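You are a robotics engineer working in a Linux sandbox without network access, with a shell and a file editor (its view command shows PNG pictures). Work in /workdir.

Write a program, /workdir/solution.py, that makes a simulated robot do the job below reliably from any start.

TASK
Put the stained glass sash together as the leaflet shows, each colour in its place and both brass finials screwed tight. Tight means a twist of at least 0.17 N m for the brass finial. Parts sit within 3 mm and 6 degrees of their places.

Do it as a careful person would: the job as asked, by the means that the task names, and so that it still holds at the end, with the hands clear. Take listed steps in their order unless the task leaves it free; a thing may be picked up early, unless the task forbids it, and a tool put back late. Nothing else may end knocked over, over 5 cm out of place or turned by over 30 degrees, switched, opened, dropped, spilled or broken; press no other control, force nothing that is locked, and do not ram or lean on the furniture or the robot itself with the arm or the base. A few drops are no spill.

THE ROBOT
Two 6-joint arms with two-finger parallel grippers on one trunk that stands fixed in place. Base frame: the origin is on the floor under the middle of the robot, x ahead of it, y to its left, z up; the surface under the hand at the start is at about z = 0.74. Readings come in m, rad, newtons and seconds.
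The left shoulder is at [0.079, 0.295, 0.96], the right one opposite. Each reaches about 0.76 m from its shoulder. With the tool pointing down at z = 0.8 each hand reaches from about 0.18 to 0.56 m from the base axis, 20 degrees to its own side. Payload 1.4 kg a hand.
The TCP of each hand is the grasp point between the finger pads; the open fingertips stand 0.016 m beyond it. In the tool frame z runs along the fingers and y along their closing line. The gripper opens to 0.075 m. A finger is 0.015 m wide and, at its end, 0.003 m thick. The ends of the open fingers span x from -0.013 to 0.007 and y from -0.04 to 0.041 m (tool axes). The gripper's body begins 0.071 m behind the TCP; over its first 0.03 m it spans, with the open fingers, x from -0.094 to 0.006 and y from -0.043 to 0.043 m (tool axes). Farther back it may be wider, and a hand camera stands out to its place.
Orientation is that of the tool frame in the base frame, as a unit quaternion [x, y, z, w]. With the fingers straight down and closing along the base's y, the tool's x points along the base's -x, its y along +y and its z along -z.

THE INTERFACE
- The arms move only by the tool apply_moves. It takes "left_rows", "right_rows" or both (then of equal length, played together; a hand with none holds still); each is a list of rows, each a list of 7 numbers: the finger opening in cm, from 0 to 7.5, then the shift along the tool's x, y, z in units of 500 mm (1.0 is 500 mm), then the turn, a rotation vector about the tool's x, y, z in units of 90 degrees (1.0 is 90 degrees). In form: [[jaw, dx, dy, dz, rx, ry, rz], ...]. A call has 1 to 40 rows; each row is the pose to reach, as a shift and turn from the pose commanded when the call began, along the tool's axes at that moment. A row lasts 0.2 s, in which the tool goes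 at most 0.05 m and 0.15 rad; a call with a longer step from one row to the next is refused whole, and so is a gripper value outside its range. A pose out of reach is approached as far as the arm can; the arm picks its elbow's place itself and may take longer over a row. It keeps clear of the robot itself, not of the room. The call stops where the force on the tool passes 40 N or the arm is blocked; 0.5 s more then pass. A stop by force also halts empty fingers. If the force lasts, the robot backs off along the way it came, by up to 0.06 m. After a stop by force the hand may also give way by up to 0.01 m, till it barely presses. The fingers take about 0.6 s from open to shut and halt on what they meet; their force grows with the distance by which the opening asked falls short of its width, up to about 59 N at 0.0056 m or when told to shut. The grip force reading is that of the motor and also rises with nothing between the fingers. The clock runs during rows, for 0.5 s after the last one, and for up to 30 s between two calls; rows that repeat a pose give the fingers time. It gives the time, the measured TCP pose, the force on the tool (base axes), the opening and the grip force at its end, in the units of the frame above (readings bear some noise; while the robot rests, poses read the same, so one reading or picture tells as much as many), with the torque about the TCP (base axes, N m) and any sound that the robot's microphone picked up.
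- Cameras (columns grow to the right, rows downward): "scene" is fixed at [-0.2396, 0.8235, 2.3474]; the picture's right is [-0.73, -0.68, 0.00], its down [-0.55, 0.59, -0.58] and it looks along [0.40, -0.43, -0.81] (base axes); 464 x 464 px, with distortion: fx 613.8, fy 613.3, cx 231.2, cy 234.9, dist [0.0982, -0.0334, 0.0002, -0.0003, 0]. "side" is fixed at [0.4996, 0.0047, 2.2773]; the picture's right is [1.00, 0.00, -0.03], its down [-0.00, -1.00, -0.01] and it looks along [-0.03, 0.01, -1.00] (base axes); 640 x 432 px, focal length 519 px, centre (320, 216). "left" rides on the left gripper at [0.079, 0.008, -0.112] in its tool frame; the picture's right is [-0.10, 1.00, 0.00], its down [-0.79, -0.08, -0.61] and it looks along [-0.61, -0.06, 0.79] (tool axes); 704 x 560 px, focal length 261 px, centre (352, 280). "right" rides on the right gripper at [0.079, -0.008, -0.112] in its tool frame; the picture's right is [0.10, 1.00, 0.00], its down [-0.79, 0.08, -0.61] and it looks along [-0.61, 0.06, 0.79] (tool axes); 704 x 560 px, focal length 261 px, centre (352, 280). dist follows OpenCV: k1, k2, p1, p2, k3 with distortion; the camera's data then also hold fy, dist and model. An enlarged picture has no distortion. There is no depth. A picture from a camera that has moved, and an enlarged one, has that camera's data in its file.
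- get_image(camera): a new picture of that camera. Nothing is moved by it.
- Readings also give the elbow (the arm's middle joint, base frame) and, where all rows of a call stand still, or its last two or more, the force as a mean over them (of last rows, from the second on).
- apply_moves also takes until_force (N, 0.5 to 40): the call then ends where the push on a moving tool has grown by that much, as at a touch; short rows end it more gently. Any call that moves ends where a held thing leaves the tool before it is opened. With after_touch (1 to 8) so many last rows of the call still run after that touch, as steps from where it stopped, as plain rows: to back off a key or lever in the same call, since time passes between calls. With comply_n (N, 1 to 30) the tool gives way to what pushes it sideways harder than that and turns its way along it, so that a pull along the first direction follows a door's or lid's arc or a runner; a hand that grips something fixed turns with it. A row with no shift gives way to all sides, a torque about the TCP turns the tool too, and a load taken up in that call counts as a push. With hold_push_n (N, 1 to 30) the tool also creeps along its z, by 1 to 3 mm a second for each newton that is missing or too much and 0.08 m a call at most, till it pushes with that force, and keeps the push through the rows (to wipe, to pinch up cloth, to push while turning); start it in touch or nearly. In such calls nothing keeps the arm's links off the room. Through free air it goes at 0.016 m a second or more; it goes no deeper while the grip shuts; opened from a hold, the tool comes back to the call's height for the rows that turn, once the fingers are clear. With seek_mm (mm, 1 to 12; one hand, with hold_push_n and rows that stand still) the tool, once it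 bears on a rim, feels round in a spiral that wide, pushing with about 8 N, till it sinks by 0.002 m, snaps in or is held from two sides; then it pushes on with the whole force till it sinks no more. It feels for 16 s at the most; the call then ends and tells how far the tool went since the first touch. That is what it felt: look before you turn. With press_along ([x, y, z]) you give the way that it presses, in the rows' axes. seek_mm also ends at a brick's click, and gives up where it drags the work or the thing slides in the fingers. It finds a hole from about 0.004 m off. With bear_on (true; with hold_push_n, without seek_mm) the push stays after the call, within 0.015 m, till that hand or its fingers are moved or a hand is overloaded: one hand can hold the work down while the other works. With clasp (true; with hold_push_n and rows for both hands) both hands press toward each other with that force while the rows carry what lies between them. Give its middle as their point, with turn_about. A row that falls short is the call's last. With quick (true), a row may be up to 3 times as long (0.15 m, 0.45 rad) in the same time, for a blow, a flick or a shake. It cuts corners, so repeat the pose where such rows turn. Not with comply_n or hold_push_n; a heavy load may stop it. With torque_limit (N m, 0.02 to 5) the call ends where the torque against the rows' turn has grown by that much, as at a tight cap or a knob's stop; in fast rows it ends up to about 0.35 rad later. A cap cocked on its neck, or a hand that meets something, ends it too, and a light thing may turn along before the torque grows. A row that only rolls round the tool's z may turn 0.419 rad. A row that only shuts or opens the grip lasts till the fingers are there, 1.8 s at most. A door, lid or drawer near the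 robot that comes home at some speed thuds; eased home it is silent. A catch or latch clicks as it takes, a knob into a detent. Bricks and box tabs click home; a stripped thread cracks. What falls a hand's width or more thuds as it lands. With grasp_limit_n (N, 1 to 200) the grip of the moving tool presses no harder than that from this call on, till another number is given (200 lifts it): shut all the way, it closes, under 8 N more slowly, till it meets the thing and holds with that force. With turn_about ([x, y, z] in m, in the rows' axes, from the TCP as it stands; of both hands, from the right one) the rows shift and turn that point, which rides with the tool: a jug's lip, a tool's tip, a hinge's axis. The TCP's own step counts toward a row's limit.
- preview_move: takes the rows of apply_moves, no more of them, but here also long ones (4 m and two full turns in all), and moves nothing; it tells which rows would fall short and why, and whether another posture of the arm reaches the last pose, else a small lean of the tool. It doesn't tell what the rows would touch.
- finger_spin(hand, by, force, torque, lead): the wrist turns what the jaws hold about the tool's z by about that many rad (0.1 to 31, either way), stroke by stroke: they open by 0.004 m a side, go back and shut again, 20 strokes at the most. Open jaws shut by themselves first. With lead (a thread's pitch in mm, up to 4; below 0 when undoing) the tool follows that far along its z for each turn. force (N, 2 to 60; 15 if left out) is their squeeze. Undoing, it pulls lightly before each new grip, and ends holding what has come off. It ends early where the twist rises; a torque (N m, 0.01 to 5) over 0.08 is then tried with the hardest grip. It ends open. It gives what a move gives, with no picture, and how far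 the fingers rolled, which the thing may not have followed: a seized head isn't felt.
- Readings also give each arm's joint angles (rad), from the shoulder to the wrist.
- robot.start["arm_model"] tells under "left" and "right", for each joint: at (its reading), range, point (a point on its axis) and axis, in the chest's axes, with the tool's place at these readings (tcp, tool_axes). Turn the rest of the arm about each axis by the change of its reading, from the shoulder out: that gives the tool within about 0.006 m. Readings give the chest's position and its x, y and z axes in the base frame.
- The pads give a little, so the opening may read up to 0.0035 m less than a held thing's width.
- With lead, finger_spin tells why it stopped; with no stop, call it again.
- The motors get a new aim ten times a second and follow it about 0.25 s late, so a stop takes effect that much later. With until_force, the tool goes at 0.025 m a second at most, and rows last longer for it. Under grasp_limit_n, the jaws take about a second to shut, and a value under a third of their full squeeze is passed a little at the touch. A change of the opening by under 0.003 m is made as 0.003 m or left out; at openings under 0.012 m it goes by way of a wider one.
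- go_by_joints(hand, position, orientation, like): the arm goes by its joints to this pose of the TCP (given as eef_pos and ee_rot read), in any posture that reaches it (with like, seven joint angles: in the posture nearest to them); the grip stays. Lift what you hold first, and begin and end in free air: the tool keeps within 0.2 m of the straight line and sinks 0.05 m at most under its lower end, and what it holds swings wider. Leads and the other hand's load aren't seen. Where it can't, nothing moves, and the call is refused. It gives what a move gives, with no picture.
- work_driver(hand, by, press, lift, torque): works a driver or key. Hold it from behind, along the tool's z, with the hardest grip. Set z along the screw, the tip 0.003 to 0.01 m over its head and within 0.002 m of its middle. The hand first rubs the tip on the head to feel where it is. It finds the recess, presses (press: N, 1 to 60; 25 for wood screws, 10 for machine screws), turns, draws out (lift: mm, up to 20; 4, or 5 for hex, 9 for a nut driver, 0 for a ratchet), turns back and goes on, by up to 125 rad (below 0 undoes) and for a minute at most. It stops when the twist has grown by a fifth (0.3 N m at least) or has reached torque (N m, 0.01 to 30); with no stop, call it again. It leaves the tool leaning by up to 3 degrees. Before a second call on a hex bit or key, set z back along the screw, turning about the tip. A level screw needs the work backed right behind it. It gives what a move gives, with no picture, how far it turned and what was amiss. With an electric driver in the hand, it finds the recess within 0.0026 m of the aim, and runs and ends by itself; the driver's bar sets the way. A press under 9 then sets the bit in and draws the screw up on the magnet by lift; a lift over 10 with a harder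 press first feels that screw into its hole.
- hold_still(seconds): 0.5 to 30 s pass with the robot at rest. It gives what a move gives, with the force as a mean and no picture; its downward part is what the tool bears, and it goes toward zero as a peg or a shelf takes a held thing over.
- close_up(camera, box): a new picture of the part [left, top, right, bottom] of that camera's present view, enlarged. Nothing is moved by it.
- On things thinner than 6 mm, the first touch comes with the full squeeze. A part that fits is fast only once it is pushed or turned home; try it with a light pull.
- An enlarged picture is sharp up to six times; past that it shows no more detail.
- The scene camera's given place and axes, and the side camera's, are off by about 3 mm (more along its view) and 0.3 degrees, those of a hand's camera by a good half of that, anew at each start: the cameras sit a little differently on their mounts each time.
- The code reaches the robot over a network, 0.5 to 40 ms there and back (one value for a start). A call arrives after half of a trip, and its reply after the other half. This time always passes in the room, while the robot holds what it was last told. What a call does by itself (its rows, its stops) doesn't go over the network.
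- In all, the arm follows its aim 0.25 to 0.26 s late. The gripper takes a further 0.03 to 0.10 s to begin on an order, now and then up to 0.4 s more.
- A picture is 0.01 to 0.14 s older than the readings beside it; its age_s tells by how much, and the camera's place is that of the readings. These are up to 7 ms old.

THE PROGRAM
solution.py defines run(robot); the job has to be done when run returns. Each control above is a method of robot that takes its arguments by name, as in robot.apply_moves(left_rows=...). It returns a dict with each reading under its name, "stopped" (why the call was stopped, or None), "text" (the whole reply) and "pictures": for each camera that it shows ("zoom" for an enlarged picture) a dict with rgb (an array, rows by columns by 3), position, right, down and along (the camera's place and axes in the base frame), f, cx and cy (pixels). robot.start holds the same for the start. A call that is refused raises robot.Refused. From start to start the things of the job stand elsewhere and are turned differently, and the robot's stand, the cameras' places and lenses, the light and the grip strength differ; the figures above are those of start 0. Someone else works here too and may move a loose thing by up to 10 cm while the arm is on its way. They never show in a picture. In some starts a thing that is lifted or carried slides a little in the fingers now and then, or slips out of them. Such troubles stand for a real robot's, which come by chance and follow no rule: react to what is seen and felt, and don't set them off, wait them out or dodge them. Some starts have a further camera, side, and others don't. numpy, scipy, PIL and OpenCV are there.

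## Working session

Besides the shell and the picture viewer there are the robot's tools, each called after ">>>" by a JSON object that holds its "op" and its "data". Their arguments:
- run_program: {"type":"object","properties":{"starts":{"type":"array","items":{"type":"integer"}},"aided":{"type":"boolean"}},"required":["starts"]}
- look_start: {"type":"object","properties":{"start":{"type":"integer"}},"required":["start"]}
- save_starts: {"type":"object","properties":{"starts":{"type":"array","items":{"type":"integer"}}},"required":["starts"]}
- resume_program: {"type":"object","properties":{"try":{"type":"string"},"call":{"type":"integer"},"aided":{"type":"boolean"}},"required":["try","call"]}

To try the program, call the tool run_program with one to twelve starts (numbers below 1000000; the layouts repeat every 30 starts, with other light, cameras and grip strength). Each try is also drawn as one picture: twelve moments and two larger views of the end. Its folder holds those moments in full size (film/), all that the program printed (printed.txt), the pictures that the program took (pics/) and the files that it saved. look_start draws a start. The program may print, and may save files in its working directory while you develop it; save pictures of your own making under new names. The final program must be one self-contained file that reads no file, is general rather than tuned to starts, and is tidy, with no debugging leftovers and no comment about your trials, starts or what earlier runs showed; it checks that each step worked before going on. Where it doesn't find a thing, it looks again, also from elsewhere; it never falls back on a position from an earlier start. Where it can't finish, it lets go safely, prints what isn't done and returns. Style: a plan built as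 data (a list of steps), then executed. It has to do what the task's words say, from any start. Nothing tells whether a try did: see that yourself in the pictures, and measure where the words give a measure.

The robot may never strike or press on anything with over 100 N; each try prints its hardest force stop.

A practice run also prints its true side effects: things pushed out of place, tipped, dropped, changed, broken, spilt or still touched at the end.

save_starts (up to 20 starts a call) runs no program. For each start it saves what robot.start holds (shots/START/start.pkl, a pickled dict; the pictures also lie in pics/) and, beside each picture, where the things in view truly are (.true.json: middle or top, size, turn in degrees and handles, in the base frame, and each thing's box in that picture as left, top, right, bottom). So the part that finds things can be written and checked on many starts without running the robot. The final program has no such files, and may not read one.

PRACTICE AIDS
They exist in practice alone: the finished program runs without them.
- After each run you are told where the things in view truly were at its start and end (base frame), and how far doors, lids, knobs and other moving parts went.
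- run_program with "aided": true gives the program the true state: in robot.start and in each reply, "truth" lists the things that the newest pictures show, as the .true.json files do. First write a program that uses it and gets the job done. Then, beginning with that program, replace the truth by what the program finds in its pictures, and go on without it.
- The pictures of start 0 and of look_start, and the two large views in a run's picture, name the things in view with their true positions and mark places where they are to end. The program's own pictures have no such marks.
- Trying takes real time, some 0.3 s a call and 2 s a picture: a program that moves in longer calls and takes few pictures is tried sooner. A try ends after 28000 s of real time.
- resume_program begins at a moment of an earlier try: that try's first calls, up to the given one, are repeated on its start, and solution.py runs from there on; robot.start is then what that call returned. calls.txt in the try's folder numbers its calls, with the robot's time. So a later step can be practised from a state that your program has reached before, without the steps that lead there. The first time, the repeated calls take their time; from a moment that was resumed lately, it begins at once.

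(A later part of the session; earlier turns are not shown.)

```bash
cd /workdir && cat src/c_model.py src/d_arm.py
```

```text
# ---------------------------------------------------------------------------------------------------------------------
# The model: bodies whose poses hang on each other, and the filter that holds the corrections to these poses.

class Filter:
    def __init__(self):
        self.mean, self.covariance = np.zeros(0), np.zeros((0, 0))

    def extend(self, sigma):
        """Adds unknowns with these standard deviations and gives their places."""
        size, more = len(self.mean), len(sigma)
        self.mean, self.covariance = np.pad(self.mean, (0, more)), np.pad(self.covariance, (0, more))
        self.fade(slice(size, size + more), 0, np.diag(np.square(sigma)))
        return slice(size, size + more)

    def fade(self, places, keep, noise):
        """Keeps that share of some unknowns, and adds noise to them."""
        self.mean[places] *= keep
        self.covariance[places] *= keep
        self.covariance[:, places] *= keep
        self.covariance[places, places] += noise


def doubt(shifts, turns):
    """The standard deviations of a twist, from mm and degrees."""
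    return np.r_[np.broadcast_to(shifts, 3) * MM, np.broadcast_to(turns, 3) * DEG]


class Body:
    """A part or a camera. Its pose is held relative to what carries it: the table (None), another body or a hand."""

    def __init__(self, filter_, kind, carrier, local, sigma):
        self.filter, self.kind, self.carrier, self.local, self.places = filter_, kind, carrier, local, filter_.extend(sigma)

    def __str__(self):
        return self.kind

    @property
    def shape(self):
        return SHAPES[self.kind]

    def relative(self):
        return self.local @ as_pose(self.filter.mean[self.places])

    def pose(self):
        return self.carrier.pose() @ self.relative() if self.carrier else self.relative()

    def centre(self):
        return apply(self.pose(), [self.shape.centre])[0]

    def jacobian(self):
        """The twist of the body for a change of each unknown."""
        J = self.carrier.jacobian() if self.carrier else np.zeros((6, len(self.filter.mean)))
        J[:, self.places] += adjoint(self.carrier.pose() @ self.local if self.carrier else self.local)
        return J

    def put(self, carrier, local, sigma):
        """Starts afresh from a new pose."""
        self.carrier, self.local = carrier, local
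        self.filter.fade(self.places, 0, np.diag(np.square(sigma)))

    def loosen(self, sigma, pivot=None):
        """Allows that the body has moved, by a twist about its centre or about a pose given in its axes."""
        spread = adjoint(as_pose(self.filter.mean[self.places]) @ (shift(self.shape.centre) if pivot is None else pivot)) * sigma
        self.filter.fade(self.places, 1, spread @ spread.T)

    def rides_on(self, other):
        return self is other or isinstance(self.carrier, Body) and self.carrier.rides_on(other)


def table_doubt(T, slide, yaw):
    """The doubt, in its own axes, of a body that rests on the table."""
    vertical = np.abs(T[2, :3]) > 0.7
    return doubt(np.where(vertical, 0.02, slide), np.where(vertical, yaw, 0.01))


# ---------------------------------------------------------------------------------------------------------------------
# Seeing: the edges of the bodies are looked for near where the model has them, from coarse to fine.

SEEN_WELL, SEEN_AT_ALL, FINEST = 0.24, 0.15, 0.8


class View:
    def __init__(self, picture, camera):
        self.camera, self.f, self.rgb = camera, picture["f"], np.ascontiguousarray(picture["rgb"])
        self.middle, self.size = np.array([picture["cx"], picture["cy"]]) - 0.5, np.array(self.rgb.shape[1::-1])

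    def project(self, points):
        """Pixels and depths of points of the room."""
        local = apply(inverse(self.camera.pose()), points)
        return local[..., :2] / np.maximum(local[..., 2:], 1e-3) * self.f + self.middle, local[..., 2]

    def shows(self, pixels, depths):
        return (depths > 0.03) & np.all((pixels > 4) & (pixels < self.size - 5), axis=-1)

    def rays(self, pixels):
        return np.column_stack([(pixels - self.middle) / self.f, np.ones(len(pixels))]) @ self.camera.pose()[:3, :3].T


class Camera(Body):
    def __init__(self, filter_, name, arm, picture, sigma):
        T = pose(picture["position"], Rotation.from_matrix(np.column_stack([picture[k] for k in ("right", "down", "along")])))
        super().__init__(filter_, name, arm, inverse(chain(name, arm.q)[6]) @ T if arm else T, sigma)
        self.whole, self.table_colour = View(picture, self), None


def ball_hits(origin, rays, balls):
    """Where each ray first meets one of the balls, as a multiple of the ray."""
    centres, length = balls[:, :3] - origin, np.linalg.norm(rays, axis=1, keepdims=True)
    ahead = rays @ centres.T / length
    inside = balls[:, 3] ** 2 - np.sum(centres ** 2, axis=1) + ahead ** 2
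    return np.where((inside > 0) & (ahead > 0), ahead - np.sqrt(np.abs(inside)), np.inf).min(axis=1) / length[:, 0]


class Outline:
    """The edges of one body that one view should show, and the changes of colour found across them."""

    def __init__(self, view, body, scene, plain):
        self.view, self.body = view, body
        shape, T, C = body.shape, body.pose(), view.camera.pose()
        points = apply(T, shape.points)
        pixels, depths = view.project(points)
        sight = shape.points - apply(inverse(T), [C[:3, 3]])
        front1, front2 = (np.sum(normals * sight, axis=1) < 0 for normals in (shape.normals1, shape.normals2))
        chosen = np.flatnonzero(view.shows(pixels, depths) & np.where(shape.rounded, front1 != front2, front1 | front2))
        if len(chosen):
            pitch = shape.spacing * view.f / np.median(depths[chosen])
            chosen = chosen[::max(1, int(4 / pitch), len(chosen) // 900)]
        rays = points[chosen] - C[:3, 3]
        chosen = chosen[scene.cast(view.camera, rays)[0] > 1 - 0.7 * MM / np.linalg.norm(rays, axis=1)]
        tangents = view.project(points[chosen] + 0.1 * MM * shape.tangents[chosen] @ T[:3, :3].T)[0] - pixels[chosen]
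        usable = np.linalg.norm(tangents, axis=1) * depths[chosen] / view.f > 0.03 * MM
        normals = unit(tangents) @ [[0, 1], [-1, 0]]
        before, after = (scene.cast(view.camera, view.rays(pixels[chosen] + s * normals))[1] for s in (-2, 2))
        change = COLOURS[after] - COLOURS[before]
        change -= change.mean(axis=1, keepdims=True)
        signed = (np.linalg.norm(change, axis=1) > 35) & (before != UNKNOWN) & (after != UNKNOWN) & (shape.materials[chosen] < STEEL)
        hole = shape.materials[chosen] == HOLE
        inward = view.project(points[chosen] + 0.1 * MM * shape.normals2[chosen] @ T[:3, :3].T)[0] - pixels[chosen]
        change[hole] = np.sign(np.sum(inward * normals, axis=1))[hole, None] * (COLOURS[HOLE] - COLOURS[WOOD])
        signed |= hole
        usable &= signed | plain
        chosen, self.normals, self.change, self.signed = (a[usable] for a in (chosen, normals, unit(change), signed))
        self.pixels, self.scale = pixels[chosen], view.f / depths[chosen]
        self.edges = np.unique(shape.edge_numbers[chosen], return_inverse=True)[1]
        slope = -np.sum(self.normals * (self.pixels - view.middle), axis=1) / view.f
        push = np.column_stack([self.normals, slope]) * self.scale[:, None] @ C[:3, :3].T @ T[:3, :3]
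        self.rows = np.hstack([push, np.cross(shape.points[chosen], push)])
        self.jacobian = adjoint(inverse(T)) @ (body.jacobian() - view.camera.jacobian())

    def spread(self):
        """By how many pixels the edges may lie off."""
        covariance = self.jacobian @ self.body.filter.covariance @ self.jacobian.T
        return np.sqrt(np.percentile(np.sum(self.rows @ covariance * self.rows, axis=1), 80))

    def probe(self, sigma):
        """Finds the three strongest changes of colour across each edge point."""
        steps = np.arange(-int(2 * sigma) - 4, int(2 * sigma) + 5)
        profile = 0.0
        for aside in (-2, 0, 2):
            at = (self.pixels + aside * self.normals @ [[0, 1], [-1, 0]])[:, None] + steps[:, None] * self.normals[:, None]
            profile += cv2.remap(self.view.rgb, at.astype(np.float32), None, cv2.INTER_LINEAR, None, cv2.BORDER_REPLICATE) / 3
        slope = profile[:, 2:] - profile[:, :-2]
        score = np.where(self.signed[:, None], np.einsum("nsc,nc->ns", slope, self.change), np.linalg.norm(slope, axis=2) / 2)
        a, b, c = score[:, :-2], score[:, 1:-1], score[:, 2:]
        offsets = steps[2:-2] + np.clip((a - c) / np.minimum(a - 2 * b + c, -1e-6) / 2, -0.5, 0.5)
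        strengths = np.where((b > a) & (b >= c) & (b > 3), b * b / (b * b + 144), 0)
        best = np.argsort(-strengths, axis=1)[:, :3]
        self.offsets, self.strengths = np.take_along_axis(offsets, best, 1), np.take_along_axis(strengths, best, 1)
        self.sigma = sigma

    def evidence(self, twist):
        """What the edges near a twist of the body say of it, as information matrix and vector; each edge may be biased."""
        likely = self.strengths * np.exp(-((self.offsets - (self.rows @ twist)[:, None]) / self.sigma) ** 2 / 2)
        total = likely.sum(axis=1)
        offsets, self.weights = np.sum(likely * self.offsets, axis=1) / (total + 1e-9), total / (total + 0.3)
        weights = self.weights / self.sigma ** 2 / 2
        table = np.column_stack([self.rows, offsets])
        sums = np.stack([np.bincount(self.edges, weights * column) for column in table.T], axis=1)
        bias = (self.body.shape.doubt * self.scale.mean()) ** 2 + (0.3 * self.sigma) ** 2
        joint = table.T * weights @ table - sums.T / (np.bincount(self.edges, weights) + 1 / bias) @ sums
        return joint[:6, :6], joint[:6, 6]

    def coverage(self):
        """How well the edges that were found, and all of them, fix each direction; those between colours count the most."""
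        ways = unit(self.rows[:, :3])
        weighted = ways.T * np.where(self.signed, 1, 0.2)
        return np.array([weighted * self.weights @ ways, weighted @ ways])


def support(coverage):
    """The share of the edges that were found, in the direction for which it is least."""
    found, expected = coverage
    floor = (0.01 * np.trace(expected) + 2) * np.eye(3)
    return np.linalg.eigvals(np.linalg.solve(expected + floor, found + floor * np.trace(found) / np.trace(expected))).real.min()


def certainty(supports, body):
    """From 1 on, a body counts as seen. Brass mirrors the wood and the fingers near it, and so shows fewer edges there."""
    return supports.get(body, 0) / (SEEN_AT_ALL if body.kind == "finial" and body.carrier else SEEN_WELL)


def fit(scene, views, bodies, within=np.inf):
    """Corrects the model by the edges of these bodies in these views; tells for each body in sight how well it fits."""
    state, prior = scene.filter, scene.filter.mean.copy()
    sigmas = {}
    for view, body in itertools.product(views, [body for body in bodies if body.kind != "leaflet"]):
        outline = Outline(view, body, scene, True)
        if len(outline.rows) >= 12:
            sigmas[view, body] = np.clip(min(1.3 * outline.spread(), within * outline.scale.mean()), 2 * FINEST, 30)
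    supports = {}
    while sigmas:
        outlines = [Outline(view, body, scene, sigma < 4) for (view, body), sigma in sigmas.items()]
        outlines = [outline for outline in outlines if len(outline.rows) >= 8]
        for outline in outlines:
            outline.probe(sigmas[outline.view, outline.body])
        last = max(sigmas.values()) <= FINEST
        twists = [np.zeros(6)] * len(outlines)
        start = state.mean.copy()
        for round_ in range(6):
            found = [outline.evidence(twist) for outline, twist in zip(outlines, twists)]
            if last and round_ == 4:
                supports = {body: support(sum(outline.coverage() for outline in outlines if outline.body is body))
                            for body in {outline.body for outline in outlines}}
                found = [pair for pair, outline in zip(found, outlines) if supports[outline.body] > SEEN_AT_ALL]
                outlines = [outline for outline in outlines if supports[outline.body] > SEEN_AT_ALL]
            if not outlines:
                state.mean, gain = prior.copy(), None
                break
            H = np.vstack([outline.jacobian for outline in outlines])
            A, b = block_diag(*[matrix for matrix, _ in found]), np.concatenate([vector for _, vector in found])
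            HP = H @ state.covariance
            gain = np.linalg.solve(np.eye(len(b)) + HP @ H.T @ A, HP).T
            state.mean = prior + gain @ (b - A @ H @ (prior - start))
            twists = (H @ (state.mean - start)).reshape(-1, 6)
        if last:
            if gain is not None:
                covariance = state.covariance - gain @ A @ HP
                state.covariance = (covariance + covariance.T) / 2
            break
        sigmas = {pair: max(FINEST, 0.5 * sigma) for pair, sigma in sigmas.items()}
    return supports


# ---------------------------------------------------------------------------------------------------------------------
# An arm. Its true pose differs from the readings by joint offsets, sag and play, all of which the filter learns, and its
# joints trail their aim by their friction, which each move allows for.

FRICTION = np.array([3.5, 11, 8, 6.5, 7.5, 7]) / 1000
SMALLEST_STEP = np.array([0.4, 4, 3, 3, 4, 4]) / 1000
PLAY = np.array([2.4, 0, 0, 0, 1.3, 1]) / 1000
SAG = np.array([0, 1.5, 2, 10, 10, 10]) / 1000
ARM_DOUBT = np.r_[[0.03] * 6, SAG * 0.6, PLAY * 0.5, [8 * MM, 3 * MM, 3 * MM], doubt(3, 0.5)]
DRIFT_DOUBT = doubt(1.2, 0.3)
JOINT_MARGIN = np.array([0.05, 0.05, 0.32, 0.03, 0.3, 0.05])
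STIFFNESS = np.array([80, 80, 80, 40, 12, 12])
OPEN = 0.075


class Stopped(Trouble):
    """A move ended before its time."""


def strides(hand, path):
    """The length of each step of a path of joint angles, with a turn of 3 rad counting as a metre."""
    tools = chain(hand, path)[:, 6]
    steps = inverse(tools[:-1]) @ tools[1:]
    turns = np.maximum(Rotation.from_matrix(steps[:, :3, :3]).magnitude(), np.abs(np.diff(path, axis=0)).max(axis=1))
    return np.maximum(np.linalg.norm(steps[:, :3, 3], axis=1), turns / 3) + 1e-9


class Arm:
    def __init__(self, robot, filter_, hand):
        self.robot, self.filter, self.hand, self.other, self.remembered, self.burden = robot, filter_, hand, None, {}, []
        self.places, self.drift = filter_.extend(ARM_DOUBT), filter_.extend(DRIFT_DOUBT)
        self.q, self.slack = np.delete(robot.start[hand + "_joint angles"], 2), np.zeros(6)
        self.read(robot.start)
        self.aim, self.jaw, self.lags, self.astray = self.q, OPEN, np.array([-FRICTION, FRICTION]), True
        self.camera = Camera(filter_, hand, self, robot.start["pictures"][hand], doubt(1.3, 0.2))

    def __str__(self):
        return self.hand + " hand"

    def read(self, reply):
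        """Takes the joint angles from a reply, refined by the tool's position, which is given more finely."""
        q = np.delete(reply[self.hand + "_joint angles"], 2)
        links = chain(self.hand, q)
        J = (adjoint(shift(-links[6, :3, 3])) @ joint_twists(self.hand, links))[:3]
        q += J.T @ np.linalg.solve(J @ J.T + 0.02 * np.eye(3), reply[self.hand + "_eef_pos"] - links[6, :3, 3])
        keep = np.exp(-np.linalg.norm(q - self.q) / 0.4)
        self.filter.fade(self.drift, keep, (1 - keep ** 2) * np.diag(DRIFT_DOUBT ** 2))
        self.slack = np.clip(self.slack + (q - self.q) / np.maximum(PLAY, 1e-6), -1, 1)
        self.q, self.width, self.reply = q, reply[self.hand + "_grip_width"], reply

    def call(self, control, **arguments):
        """Calls a control of the robot and reads both arms, as the idle one creeps, too."""
        try:
            reply = getattr(self.robot, control)(**arguments)
        except self.robot.Refused as refusal:
            raise Trouble(f"a move of the {self} was refused: {refusal}") from refusal
        self.read(reply)
        self.other.read(reply)
        return reply

    def errors(self, q):
        """What has to be added to read joint angles, and the errors of the base's and of the tool's pose."""
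        offset, sag, play, base, tool = np.split(self.filter.mean[self.places], [6, 12, 18, 21])
        joints = offset + (SAG + sag) * gravity_load(self.hand, chain(self.hand, q), ARM_MASSES + self.burden) - (PLAY + play) * self.slack
        return joints, shift(base), as_pose(tool + self.filter.mean[self.drift])

    def links(self, q):
        joints, base, tool = self.errors(q)
        links = base @ chain(self.hand, q + joints)
        links[..., 6, :, :] = links[..., 6, :, :] @ tool
        return links

    def present(self):
        """The true poses of the links as the arm stands."""
        key = self.q.tobytes() + self.filter.mean[self.places.start:self.drift.stop].tobytes()
        if key not in self.remembered:
            self.remembered = {key: self.links(self.q)}
        return self.remembered[key]

    def pose(self):
        return self.present()[6]

    def jacobian(self):
        tool, joints = adjoint(self.pose()), joint_twists(self.hand, self.present())
        J = np.zeros((6, len(self.filter.mean)))
        load = gravity_load(self.hand, self.present(), ARM_MASSES + self.burden)
        J[:, self.places] = np.hstack([joints, joints * load, -joints * self.slack, np.eye(6, 3), tool])
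        J[:, self.drift] = tool
        return J

    def solve(self, T, margin=1.0):
        """The read joint angles at which the tool truly is at T; NaN where the arm can't get there."""
        _, base, tool = self.errors(self.q)
        q = joints_for(self.hand, inverse(base) @ T @ inverse(tool))
        reached = ~np.isnan(q).any(axis=-1)
        q[reached] -= self.errors(q[reached])[0]
        inside = np.all((q > JOINT_LOW + margin * JOINT_MARGIN) & (q < JOINT_HIGH - margin * JOINT_MARGIN), axis=-1)
        return np.where(inside[..., None], q, np.nan)

    def balls(self, q=None):
        """The balls that make up the arm as it stands, or in another posture."""
        hand, links = hand_balls(self.width), self.present() if q is None else self.links(q)
        return np.vstack([np.column_stack([apply(links[6], hand[:, :3]), hand[:, 3]]), np.column_stack(arm_balls(links))])

    def send(self, aims, **options):
        """Moves the aim through these joint angles, a row for each."""
        starts = np.vstack([self.aim, aims[:-1]])
        counts = np.ceil(strides(self.hand, np.vstack([self.aim, aims])) / (0.14 if options.get("quick") else 0.047)).astype(int)
        aims = np.vstack([np.linspace(start, aim, count + 1)[1:] for start, aim, count in zip(starts, aims, counts)])
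        for part in np.array_split(aims, (len(aims) + 39) // 40):
            steps = inverse(chain(self.hand, self.aim)[6]) @ chain(self.hand, part)[:, 6]
            rows = [[100 * self.jaw, *(as_twist(step) / np.repeat([0.5, np.pi / 2], 3)).tolist()] for step in steps]
            self.call("apply_moves", **{self.hand + "_rows": rows}, **options)
            self.aim = part[-1]
            if self.reply["stopped"] or "out of reach" in self.reply["text"]:
                self.aim, self.astray = self.q, True
                raise Stopped(f"the {self} was stopped: {self.reply['stopped'] or 'out of reach'}")

    def resume(self):
        """After a stop the aim isn't known exactly; a move by the joints, in free air, sets it anew."""
        T = chain(self.hand, self.q)[6]
        aim = self.q
        with contextlib.suppress(Trouble):
            self.call("go_by_joints", hand=self.hand, position=T[:3, 3].tolist(), like=np.insert(self.q, 2, 0).tolist(),
                      orientation=Rotation.from_matrix(T[:3, :3]).as_quat().tolist())
            self.aim, self.astray = aim, False

    def follow(self, path, pace, learn=True, **options):
        """Goes along a path of joint angles from where the arm is, by about pace a row at the most."""
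        path = np.vstack([self.q, path])
        effort = np.r_[0, np.cumsum(strides(self.hand, path))]
        count = int(np.ceil(effort[-1] / pace)) + 2 * (effort[-1] > 2 * pace)
        speeds = np.minimum(1, np.minimum(np.arange(count) + 1, count - np.arange(count)) / 2.5)
        stations = np.column_stack([np.interp(np.cumsum(speeds) / speeds.sum() * effort[-1], effort, joint) for joint in path.T])
        droop = gravity_load(self.hand, chain(self.hand, stations), self.burden) / STIFFNESS
        start, lag, aims = self.q, self.aim - self.q + droop[0], stations - droop
        for aim, step in zip(aims, np.diff(stations, axis=0, prepend=[start])):
            lag = np.clip(lag + 8 * step, *self.lags)
            aim += lag
        self.send(np.clip(aims, JOINT_LOW + 0.005, JOINT_HIGH - 0.005), **options)
        if learn:
            way = stations[-1] - stations[max(0, count - 4)] if count > 3 else stations[-1] - start
            asked = np.array([way < -SMALLEST_STEP, way > SMALLEST_STEP])
            self.lags += asked * 0.4 * np.clip(self.aim - self.q + droop[-1] - self.lags, -FRICTION, FRICTION)
            self.lags = self.lags.mean(axis=0) + np.outer([-1, 1], np.maximum(np.diff(self.lags, axis=0)[0] / 2, 0.5 * FRICTION))

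    def trace(self, tools, pace, learn=True, **options):
        """Goes through poses of the tool."""
        path = self.solve(tools, margin=0.2)
        if np.isnan(path[-1]).any():
            raise Trouble(f"the {self} can't reach that far")
        self.follow(path[~np.isnan(path).any(axis=1)], pace, learn, **options)

    def glide(self, T, pace=0.012, learn=True):
        """Goes in a straight line."""
        self.trace(between(self.pose(), T, 12), pace, learn)

    def steer(self, T, point=(0, 0, 0), yaw_weight=0.04, pace=0.004, learn=True):
        """Takes a short step to T. Joints that would have too little to do stay; the others keep the point over its place."""
        here, there = apply(self.pose(), [point])[0], apply(T, [point])[0]
        weights = np.array([1, 1, 0.15, 0.04, 0.04, yaw_weight])
        error = weights * np.r_[there - here, as_twist(T @ inverse(self.pose()))[3:]]
        J = weights[:, None] * (adjoint(shift(-here)) @ joint_twists(self.hand, self.present()))
        free = np.ones(6, bool)
        for _ in range(3):
            step = np.linalg.solve((J * free).T @ (J * free) + 1e-5 * np.eye(6), (J * free).T @ error)
            free &= (np.abs(step) > SMALLEST_STEP) & (self.q + step > JOINT_LOW + FRICTION) & (self.q + step < JOINT_HIGH - FRICTION)
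        if free.any():
            self.follow([self.q + free * (step + PLAY * (np.sign(step) - self.slack))], pace, learn)

    def press(self, force, point):
        """Pushes with a force at a point of the tool, for a moment, and lets the tool go where it is pushed."""
        at = apply(self.pose(), [point])[0]
        torques = (adjoint(shift(-at)) @ joint_twists(self.hand, self.present()))[:3].T @ force
        rest = self.q - gravity_load(self.hand, self.present(), self.burden) / STIFFNESS + self.lags.mean(axis=0)
        self.send(rest + np.outer([0.5, 1, 1], torques / STIFFNESS))

    def miss(self, T, point=(0, 0, 0)):
        """The way that a point of the tool still has to go."""
        return apply(T, [point])[0] - apply(self.pose(), [point])[0]

    def grip(self, opening, force=200):
        self.jaw = min(opening, OPEN)
        self.send(self.aim[None], grasp_limit_n=force)
```

```bash
cd /workdir && cat src/e_scene.py src/f_search.py src/g_grasps.py
```

```text
# ---------------------------------------------------------------------------------------------------------------------
# The scene: what stands where, what a ray meets, and how far a hand stays from it all.

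FAR, ARMS_APART = 0.03, 0.065
ROBOT_BODY = Solids([grid((-0.25, 0.187), (-0.415, 0.415), (0, 0.925)), grid((-0.2, 0.03), span(0.16), (0.9, 2)),
                     *[grid(span(0.12, 0.06), span(0.12, 0.3 * side), (0.9, 1.02)) for side in SIDE.values()]])


class Scene:
    def __init__(self, robot):
        self.filter, self.bodies, self.table = Filter(), [], None
        self.arms = [Arm(robot, self.filter, hand) for hand in SIDE]
        self.arms[0].other, self.arms[1].other = self.arms[::-1]

    def add(self, kind, carrier, local, sigma):
        self.bodies.append(Body(self.filter, kind, carrier, local, sigma))
        return self.bodies[-1]

    def save(self):
        return self.filter.mean.copy(), self.filter.covariance.copy(), [(body, body.carrier, body.local) for body in self.bodies]

    def restore(self, saved):
        self.filter.mean, self.filter.covariance, self.bodies = saved[0].copy(), saved[1].copy(), [body for body, _, _ in saved[2]]
        for body, carrier, local in saved[2]:
            body.carrier, body.local = carrier, local

    def all(self, kind):
        return [body for body in self.bodies if body.kind == kind]

    def held(self, arm):
        return next((body for body in self.bodies if body.carrier is arm), None)

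    def poses(self, without=()):
        """Where the bodies stand, leaving out some of them with all that they carry."""
        return {body: body.pose() for body in self.bodies if not any(body.rides_on(other) for other in without)}

    def inside_table(self, points):
        """How far within the table's rim points lie."""
        if self.table is None:
            return np.ones(points.shape[:-1])
        return -(points[..., :2] @ self.table[:, :2].T + self.table[:, 2]).max(axis=-1)

    def cast(self, camera, rays):
        """How far each ray from a camera gets, as a multiple of the ray, and the material that it meets."""
        origin = camera.pose()[:3, 3]
        nearest = (TABLE_Z - 2 * MM - origin[2]) / np.minimum(rays[:, 2], -1e-6)
        material = np.where(self.inside_table(origin + nearest[:, None] * rays) > 0, TABLE, UNKNOWN)
        if not len(rays):
            return nearest, material
        for body, T in self.poses().items():
            ball = np.r_[apply(T, [body.shape.centre])[0], body.shape.radius]
            near = np.flatnonzero((ball_hits(origin, rays, ball[None]) < nearest) | (np.linalg.norm(ball[:3] - origin) < ball[3]))
            if len(near):
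                t = body.shape.hits(apply(inverse(T), [origin])[0], rays[near] @ T[:3, :3])
                material[near[t < nearest[near]]] = body.shape.material
                nearest[near] = np.minimum(nearest[near], t)
        for arm in self.arms:
            balls = arm.balls()
            balls[:, 3] += 1.5 * MM if arm.camera is camera else 3 * MM
            t = ball_hits(origin, rays, balls[np.linalg.norm(balls[:, :3] - origin, axis=1) > balls[:, 3] + 0.02])
            material[t < nearest] = UNKNOWN
            nearest = np.minimum(nearest, t)
        return nearest, material


def gaps(points, radii, standing):
    """For each set of balls (sets x balls x 3), the least gap to the standing bodies; FAR at the most."""
    least = np.full(len(points), FAR)
    radii = np.broadcast_to(radii, points.shape[:2])
    low = np.nonzero(points[..., 2] - radii < max([apply(T, b.shape.box)[:, 2].max() for b, T in standing.items()], default=0) + FAR)
    sets, points, radii = low[0], points[low], radii[low]
    for body, T in standing.items():
        box = apply(T, body.shape.box)
        near = np.flatnonzero(np.abs(points[:, 1] - box[:, 1].mean()) < np.ptp(box[:, 1]) / 2 + radii + FAR)
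        near = near[np.all(np.abs(points[near] - box.mean(axis=0)) < np.ptp(box, axis=0) / 2 + radii[near, None] + FAR, axis=1)]
        if len(near):
            np.minimum.at(least, sets[near], body.shape.rough.distance(apply(inverse(T), points[near])) - radii[near])
    return least


def hand_gaps(arm, q, opening, standing, table_allowance=0.0):
    """For each posture, the least gap between the arm and the bodies, the table or the robot's own body."""
    links = arm.links(q)
    centres, radii = arm_balls(links)
    points, radii = np.concatenate([apply(links[:, 6], hand_balls(opening)[..., :3]), centres], axis=1), np.r_[SHUT_HAND[:, 3], radii]
    coarse = np.flatnonzero((SHUT_HAND[:, 3] > 8 * MM) | (SHUT_HAND[:, 2] > 0.012))
    own = ROBOT_BODY.distance(points[:, coarse].reshape(-1, 3)).reshape(len(q), -1) - radii[coarse]
    table = points[..., 2] - radii - TABLE_Z + table_allowance
    return np.min([gaps(points, radii, standing), own.min(axis=1), table.min(axis=1)], axis=0)


def arm_gaps(arm, q, balls, load=np.zeros((0, 3))):
    """For each posture, the least gap between the arm with its load and the balls of the other arm."""
    links, hand = arm.links(q), np.vstack([hand_balls(OPEN), np.pad(load[::6], ((0, 0), (0, 1)), constant_values=0.02)])
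    hand, balls = hand[hand[:, 3] > 6.5 * MM][::2], balls[balls[:, 3] > 6.5 * MM]
    centres, radii = arm_balls(links)
    points, radii = np.concatenate([apply(links[:, 6], hand[:, :3]), centres], axis=1), np.r_[hand[:, 3], radii]
    nearest = (cdist(points.reshape(-1, 3), balls[:, :3]) - balls[:, 3]).min(axis=1)
    return (nearest.reshape(len(q), -1) - radii).min(axis=1)


def load_points(scene, body):
    """Points on a body and on all that it carries, in its own axes."""
    back = inverse(body.pose())
    return np.vstack([apply(back @ other.pose(), other.shape.skin) for other in scene.bodies if other.rides_on(body)])


def way_out(tools):
    """The direction in which a hand leaves a grasp: between straight up and straight back."""
    return unit(Z - tools[..., :3, 2])


def shortest_route(nodes, checked, is_open):
    """The shortest route from the first node to the second; a leg is checked only once a route takes it."""
    lengths = cdist(nodes, nodes) + 0.1
    for _ in range(80):
        for leg, free in checked.items():
            lengths[leg] = lengths[leg[::-1]] = lengths[leg] if free else 0
        before = dijkstra(lengths, indices=1, return_predecessors=True)[1]
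        if before[0] < 0:
            break
        route = [0]
        while route[-1] != 1:
            route.append(before[route[-1]])
        for leg in zip(route, route[1:]):
            if leg not in checked:
                checked[leg] = is_open(*nodes[list(leg)])
            if not checked[leg]:
                break
        else:
            return nodes[route]
    return None


def find_path(scene, arm, goal):
    """A path of joint angles to the goal that keeps a margin from everything, or as much of it as its ends do."""
    held, balls, random = scene.held(arm), arm.other.balls(), np.random.default_rng(0)
    standing = scene.poses([held] if held else [])
    load = apply(held.relative(), load_points(scene, held)) if held else np.zeros((0, 3))

    def room(q):
        least = np.minimum(hand_gaps(arm, q, arm.width, standing), arm_gaps(arm, q, balls, load) - ARMS_APART + 0.012)
        if held:
            points = apply(arm.links(q)[:, 6], load)
            own = ROBOT_BODY.distance(points.reshape(-1, 3)).reshape(len(q), -1).min(axis=1)
            least = np.min([least, gaps(points, 0, standing), own, points[..., 2].min(axis=1) - TABLE_Z], axis=0)
        return least

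    def line(a, b):
        return np.linspace(a, b, int(np.abs(b - a) @ [30, 30, 25, 18, 18, 10]) + 2)[1:]

    def is_free(q):
        needed = np.min([room_there + 0.06 * np.linalg.norm(q - end, axis=1) for end, room_there in ends], axis=0)
        return room(q) > np.minimum(margin, needed)

    def scatter(middles, spread):
        samples = middles + spread * random.normal(size=middles.shape) * [0.7, 0.7, 0.7, 0.7, 0.5, 0.7]
        return np.clip(samples, JOINT_LOW + JOINT_MARGIN, JOINT_HIGH - JOINT_MARGIN)

    def climb(q):
        for spread in np.linspace(0.04, 0.16, 9):
            near = scatter(np.tile(q, (30, 1)), spread)
            q = near[np.argmax(8 * room(near) + arm.links(near)[:, 6, 2, 3])]
            yield q

    nodes = np.array([arm.q, goal])
    ends, tools = list(zip(nodes, room(nodes) - 2 * MM)), arm.links(nodes)[:, 6]
    more = np.vstack([arm.solve(shift(length * way) @ tools) for length in (0.03, 0.06, 0.12) for way in (Z, way_out(tools))])
    for margin in (0.02, 0.012, 0.006):
        checked = {}
        for spread in (0.15, 0.3, 0.5):
            more = more[~np.isnan(more).any(axis=1)]
            nodes = np.vstack([nodes, more[is_free(more)] if len(more) else more])
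            route = shortest_route(nodes, checked, lambda a, b: is_free(line(a, b)).all())
            if route is not None:
                return np.vstack([line(a, b) for a, b in zip(route, route[1:])])
            middles = arm.q + random.uniform(size=(30, 1)) * (goal - arm.q) - spread * np.array([0, 1, 0.3, 0, 0, 0])
            more = np.vstack([*climb(arm.q), *climb(goal), scatter(middles, spread)])
        nodes = nodes[:2]
    raise Trouble(f"the {arm} finds no free way")


# ---------------------------------------------------------------------------------------------------------------------
# Searching. Pixels are sorted by their hue, as log(red / green) and log(blue / green) less those of the table; a group of
# parts is then tried at many poses against the pixels that no known body explains.

HUES = np.array([[TABLE, 0, 0], [TABLE, 0.08, -0.07], [PAPER, 0.22, -0.14], [PAPER, 0.34, -0.27], [WOOD, 0.52, -0.46],
                 [WOOD, 0.66, -0.62], [BRASS, 0.18, -0.4], [BRASS, 0.22, -0.6], [BRASS, 0.38, -0.66], [BRASS, 0.5, -0.98],
                 [YELLOW, 0.53, -1.35], [RED, 1.35, -0.2], [GREEN, -0.6, -0.65], [BLUE, -0.15, 0.45]])
FINIAL_LYING = shift([-9 * MM, 0, 12.3 * MM]) @ turn(Y, np.pi / 2)
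RESTS = {"finial": [FINIAL_LYING, np.eye(4)],
         "cross bar": [np.eye(4), shift([0, 7 * MM, 10 * MM]) @ turn(X, np.pi / 2)],
         "head rail": [np.eye(4), shift([0, 10 * MM, 15 * MM]) @ turn(X, np.pi / 2)],
         "upright": [shift([-85 * MM, 0, 10 * MM]) @ turn(Y, np.pi / 2), shift([0, 85 * MM, 12 * MM]) @ turn(X, np.pi / 2)],
         **{colour + " pane": [shift([0, 32 * MM, 2 * MM]) @ turn(X, np.pi / 2)] for colour in GLASS}}
CONTENTS = {"rack": [("blue pane", shift([0, k * RACK_PITCH * MM, 6 * MM])) for k in (-1, 0, 1)],
            "block": [("upright", shift([0, s * 35 * MM, 6 * MM])) for s in (-1, 1)]}
SPOTS = grid(np.arange(0.1, 1.2, 0.01), np.arange(-1, 1, 0.01), [TABLE_Z]).reshape(110, 200, 3)


def rest_of(kind, T):
    """The way of lying or standing that is nearest to a pose."""
    rest = max(RESTS.get(kind, [np.eye(4)]), key=lambda rest: abs(rest[2, :3] @ T[2, :3]))
    return turn(X, np.pi * (rest[2, :3] @ T[2, :3] < 0)) @ rest


def at_rest(kind, T):
    """The pose in which a body comes to rest on the table when it is let go at T."""
    rest = rest_of(kind, T)
    T = T @ inverse(rest)
    yaw = np.arctan2(T[1, 0] - T[0, 1], T[0, 0] + T[1, 1])
    T = shift([*T[:2, 3], 0]) @ turn(Z, yaw % np.pi if kind == "frame" else yaw) @ rest
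    return shift((TABLE_Z - apply(T, SHAPES[kind].box)[:, 2].min()) * Z) @ T


def log_colours(view):
    logs = np.log(cv2.blur(view.rgb, (3, 3)) + np.float32(8))
    return logs - logs[..., [1]] * [1, 0, 1]


def at_points(view, image, points, outside):
    """What an image of a view holds at points of the room."""
    pixels, depths = view.project(points)
    column, row = np.moveaxis(np.clip(np.rint(pixels), 0, view.size - 1).astype(int), -1, 0)
    return np.where(view.shows(pixels, depths), image[row, column], outside)


def table_colour(view):
    points = grid(np.arange(0.3, 0.6, 0.01), np.arange(-0.5, 0.5, 0.01), [TABLE_Z])
    colours = np.column_stack([at_points(view, channel, points, np.nan) for channel in np.moveaxis(log_colours(view), -1, 0)])
    colours = colours[~np.isnan(colours[:, 0])]
    return np.median(colours[np.argsort(colours[:, 0] - colours[:, 2])[:len(colours) // 2]], axis=0)


def materials_in(view):
    """The material of each pixel. What is grey and dark may be the robot, and so may hide anything."""
    colours = log_colours(view) - view.camera.table_colour
    labels = HUES[cdist(colours[..., ::2].reshape(-1, 2), HUES[:, 1:]).argmin(axis=1), 0].astype(np.uint8).reshape(colours.shape[:2])
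    return np.where((labels == PAPER) & (colours[..., 1] < 0.15), np.uint8(UNKNOWN), labels)


def silhouette(view, parts):
    """The pixels that some solids, each with its pose, cover."""
    covered = np.zeros(view.size[::-1], np.uint8)
    for solids, T in parts:
        for hull in solids.hulls:
            pixels, depths = view.project(apply(T, hull.points))
            if depths.min() > 0.03:
                cv2.fillConvexPoly(covered, cv2.convexHull(np.rint(pixels).astype(np.int32)), 1)
    return covered


def unexplained(view, labels, scene):
    """The materials of the pixels, with those of the known parts blanked out."""
    covered = silhouette(view, [(body.shape.rough, T) for body, T in scene.poses(scene.all("leaflet")).items()])
    size = 2 * int(view.f / 130) + 1
    return np.where((cv2.dilate(covered, np.ones((size, size))) > 0) & (labels != TABLE), np.uint8(UNKNOWN), labels)


def largest_patch(marks):
    """The spots of SPOTS that make up the largest solid patch of the marked ones."""
    _, pieces, sizes, _ = cv2.connectedComponentsWithStats(cv2.morphologyEx(np.uint8(marks), cv2.MORPH_OPEN, np.ones((4, 4))))
    return SPOTS[pieces == 1 + np.argmax([*sizes[1:, -1], 0])]


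class Template:
    """Points in a body at rest and in those it carries, which should show their materials, and points round it, which shouldn't."""

    def __init__(self, group, rest):
        self.group, self.rest, self.material = group, rest, group[0].shape.material
        parts = [(body.shape, rest @ inverse(group[0].pose()) @ body.pose()) for body in group]
        self.inner = [(shape.material, apply(T, shape.inner)) for shape, T in parts]
        self.corners = np.vstack([apply(T, shape.box) for shape, T in parts])
        foot = bounding_box(self.corners[:8])[[0, 2, 6, 4]] * [1, 1, 0]
        self.radius = np.linalg.norm(np.ptp(foot, axis=0)) / 2
        foot += np.sign(foot - foot.mean(axis=0)) * 0.014
        self.ring = np.vstack([along(a, b, self.radius / 3) for a, b in zip(foot, np.roll(foot, 1, axis=0))])

    def scores(self, view, maps, spots, yaws):
        """How well the pixels bear out each pose, by spot and yaw; 1 at best."""
        def mean(material, points):
            turned = apply(turn(Z, yaws), points)
            return np.vstack([at_points(view, maps[material], some[:, None, None] + turned, 0).mean(axis=-1)
                              for some in np.array_split(spots, 1 + len(spots) * turned.size // 1000000)])

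        inside = np.mean([mean(material, points) for material, points in self.inner], axis=0)
        return (inside - 0.7 * mean(PAPER, self.ring)) * np.minimum(1, mean(TABLE, self.ring) / 0.4)

    def search(self, scene, view, labels):
        """The best few poses on the table, each with its score."""
        labels = unexplained(view, labels, scene)
        maps = {TABLE: labels == TABLE, PAPER: np.isin(labels, (self.material, PAPER))}
        for material, _ in self.inner:
            matching = np.isin(labels, list(GLASS.values()) if material in GLASS.values() else material)
            maps[material] = cv2.GaussianBlur(np.where(matching, 1, -1.0 * np.isin(labels, (TABLE, PAPER))), (0, 0), 1)
        step, size = max(self.radius / 14, 4 * MM), int(view.f * self.radius) | 1
        spots, yaws = grid(np.arange(0.15, 0.95, step), np.arange(-0.8, 0.8, step), [TABLE_Z]), np.arange(0, 2 * np.pi, step / self.radius)
        near = np.min([cv2.dilate(np.uint8(maps[material] > 0.3), np.ones((size, size))) for material in (self.material, TABLE)], axis=0)
        spots = spots[(at_points(view, near, spots + 0.01 * Z, 0) > 0) & (scene.inside_table(spots) > self.radius ** 2 * 2)]
        scores = self.scores(view, maps, spots, yaws) if len(spots) else np.zeros(1)
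        found = []
        while len(found) < 4 and scores.max() > 0.1:
            k, j = np.unravel_index(scores.argmax(), scores.shape)
            fine_spots, fine_yaws = spots[k] + step / 3 * grid(range(-3, 4), range(-3, 4), [0]), yaws[j] + np.linspace(-1, 1, 7) * step / self.radius
            fine = self.scores(view, maps, fine_spots, fine_yaws)
            best = np.unravel_index(fine.argmax(), fine.shape)
            found.append((fine[best], shift(fine_spots[best[0]]) @ turn(Z, fine_yaws[best[1]])))
            scores[np.linalg.norm(spots - spots[k], axis=1) < max(0.025, self.radius / 4)] = 0
        return found

    def refined(self, scene, view, labels, T):
        """For a small part in a close view, the pose near T whose silhouette covers most of what isn't table."""
        labels = unexplained(view, labels, scene)
        evidence = np.select([labels == self.material, labels == TABLE], [1, -1], 0.1).astype(np.float32)
        shape, best = self.group[0].shape, (0, T)
        for P in T @ turn(Z, np.arange(0, 360, 10) * DEG):
            drawn = silhouette(view, [(shape, P @ self.rest)])
            x, y, w, h = cv2.boundingRect(drawn)
            if drawn.any():
                _, score, _, (left, top) = cv2.minMaxLoc(cv2.matchTemplate(evidence, np.float32(drawn[y:y + h, x:x + w]), cv2.TM_CCORR))
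                rays = view.rays(view.project(P[None, :3, 3])[0] + [[0, 0], [left - x, top - y]])
                way = np.diff(rays / rays[:, 2:] * (TABLE_Z - view.camera.pose()[2, 3]), axis=0)[0]
                if score > best[0] and np.linalg.norm(way) < 0.03:
                    best = score, shift(way) @ P
        return best[1]


def glass_of(view, labels, T):
    """The kind of the pane that stands at T."""
    seen = at_points(view, labels, apply(T, grid(np.linspace(-0.03, 0.03, 15), [0], np.linspace(0.04, 0.06, 6))), UNKNOWN)
    return max(GLASS, key=lambda colour: np.sum(seen == GLASS[colour])) + " pane"


# ---------------------------------------------------------------------------------------------------------------------
# Grasps: poses of the tool in a part's axes. A rough grasp isn't square to the part; it serves only to fetch it nearer.

Grasps = namedtuple("Grasps", "poses points widths openings costs rough")
FINGERTIP, PADS = np.array([1.5, 0, 16]) * MM, np.zeros(3)
MASSES = {"frame": 0.38, "rail": 0.11, "upright": 0.04, "finial": 0.07, "bar": 0.01, "pane": 0.05}


def grasp_family(width, points, tilts, yaws=(0, 180), leans=(0,), best_tilt=0, by=FINGERTIP, cost=0.0, rough_opening=None,
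                 axes=np.eye(4)):
    """Grasps that bring the tool's point 'by' to one of the points (mm); a tilt turns the fingers away from the camera."""
    angles = grid(yaws, tilts, leans)
    point, (yaw, tilt, lean) = np.repeat(points, len(angles), axis=0), np.tile(angles.T, len(points))
    poses = shift(point * MM) @ turn(Z, yaw * DEG) @ turn(X, lean * DEG) @ turn(Y, np.pi - tilt * DEG) @ shift(-by)
    each = np.ones(len(poses))
    return Grasps(inverse(axes) @ poses, apply(inverse(axes), point * MM), width * MM * each, (rough_opening or width + 16) * MM * each,
                  cost + ((tilt - best_tilt) / 45) ** 2 + (lean / 12) ** 2, each * bool(rough_opening) > 0)


def joined(*families):
    return Grasps(*map(np.concatenate, zip(*families)))


def chosen(grasps, which):
    return Grasps(*(field[which] for field in grasps))


def askew(angle):
    return angle, -angle, 180 + angle, 180 - angle


def make_grasps():
    stiles, shaft, tilts = grid((-134.5, 134.5), [0], (70, 105, 140)), grid([0], [0], (75, 95, 115, 135)), np.arange(-30, 51, 5)
    pane = grasp_family(4, grid(np.arange(-24, 25, 3), [0], [54]), np.arange(-15, 31, 5), best_tilt=10)
    slots, lying = (-RACK_PITCH, 0, RACK_PITCH), dict(by=FINGERTIP / 2, axes=FINIAL_LYING)
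    return {
        "upright": joined(grasp_family(24, shaft, np.arange(-55, 56, 10), best_tilt=25, by=PADS),
                          grasp_family(20, shaft, np.arange(-55, 56, 10), (90, 270), best_tilt=25, by=PADS, cost=0.1)),
        "cross bar": joined(grasp_family(20, grid(np.arange(-18, 19, 6), [0], [7.5]), tilts, best_tilt=10),
                            grasp_family(20, [[0, 0, 7.5]], tilts[2::2], leans=(-17, -9, 9, 17), cost=1, rough_opening=33),
                            grasp_family(20, [[0, 0, 7.5]], tilts[6::2], askew(20), (-9, 0, 9), cost=2, rough_opening=46),
                            grasp_family(20, [[0, 0, 7]], tilts[6::2], askew(40), cost=4, rough_opening=66)),
        "head rail": grasp_family(30, grid(np.arange(-90, 91, 15), [0], [6]), np.arange(-20, 41, 10)),
        "finial": joined(grasp_family(24, [[0, 0, 4]], [0], np.arange(0, 360, 30)),
                         grasp_family(24, [[0, 0, 9]], (-20, 20, 30, 40), np.arange(0, 360, 30), by=FINGERTIP / 2),
                         grasp_family(24, [[-1.5, 0, 15]], tilts, **lying),
                         grasp_family(24, [[-1.5, 0, 15]], tilts, askew(15), cost=1, rough_opening=44, **lying),
                         grasp_family(24, [[-1.5, 0, 15]], tilts, askew(30), cost=2, rough_opening=46, **lying),
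                         grasp_family(32, [[7, 0, 15]], tilts, (90, 270) + askew(75), cost=3, rough_opening=52, **lying)),
        "frame": joined(grasp_family(40, grid(np.arange(-30, 31, 15), [0], [13]), np.arange(-10, 31, 10)),
                        grasp_family(27, stiles, np.arange(-10, 71, 10), (90, 270), best_tilt=30, by=PADS, cost=0.5),
                        grasp_family(24, stiles, np.arange(0, 71, 10), best_tilt=30, by=PADS, cost=3)),
        "rack": grasp_family(19.8, grid((-20, 0, 20), slots, [11]), np.arange(-20, 31, 10), leans=(-8, -4, 0, 4, 8)),
        "hooked pane": grasp_family(16, grid([0], slots, [56]), (0, 10), leans=(-30, -22, -14, 14, 22, 30), rough_opening=34),
        **{name + " pane": pane for name in GLASS}}


GRASPS = make_grasps()
FINIAL_GRASP = GRASPS["finial"].poses[0]


def posture_costs(q):
    """Grows near the ends of the joints; infinite for postures out of reach."""
    tight = np.maximum(0, [0.75 - q[..., 2], 4 * (q[..., 3] - 1.42), np.abs(q[..., 5]) - 1.75])
    return np.nan_to_num(2 * tight.sum(axis=0), nan=np.inf, posinf=np.inf)


def reach_costs(arm, T, grasps, standing, lift, costs, enough):
    """Adds to each grasp's cost that of taking or leaving a body at T, and of lifting it from there. The cheapest grasps are
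    checked till enough of them are found free; the cost of all others is infinite."""
    tools, checked = T @ grasps.poses, np.full(len(costs), np.inf)
    able = np.flatnonzero(np.isfinite(costs) & (tools[:, 2, 2] < -0.3))
    out = way_out(tools[able])
    q = arm.solve(shift(np.array([0 * out, 0.02 * out, 0.045 * out, 0 * out + lift * Z])) @ tools[able])
    costs = costs[able] + posture_costs(q).max(axis=0)
    order = np.argsort(costs)[:np.isfinite(costs).sum()]
    for k in np.split(order, range(enough, len(order), 30)):
        for postures in (q[:1], q[1:]):
            if len(k):
                openings = np.tile(grasps.openings[able[k]], len(postures))
                gap = hand_gaps(arm, postures[:, k].reshape(-1, 6), openings, standing, 2 * MM).reshape(-1, len(k)).min(axis=0)
                costs[k] += 150 * np.maximum(0, 6 * MM - gap)
                k = k[gap > 2.5 * MM]
        checked[able[k]] = costs[k]
        if np.isfinite(checked).sum() >= enough:
            break
    return checked
```

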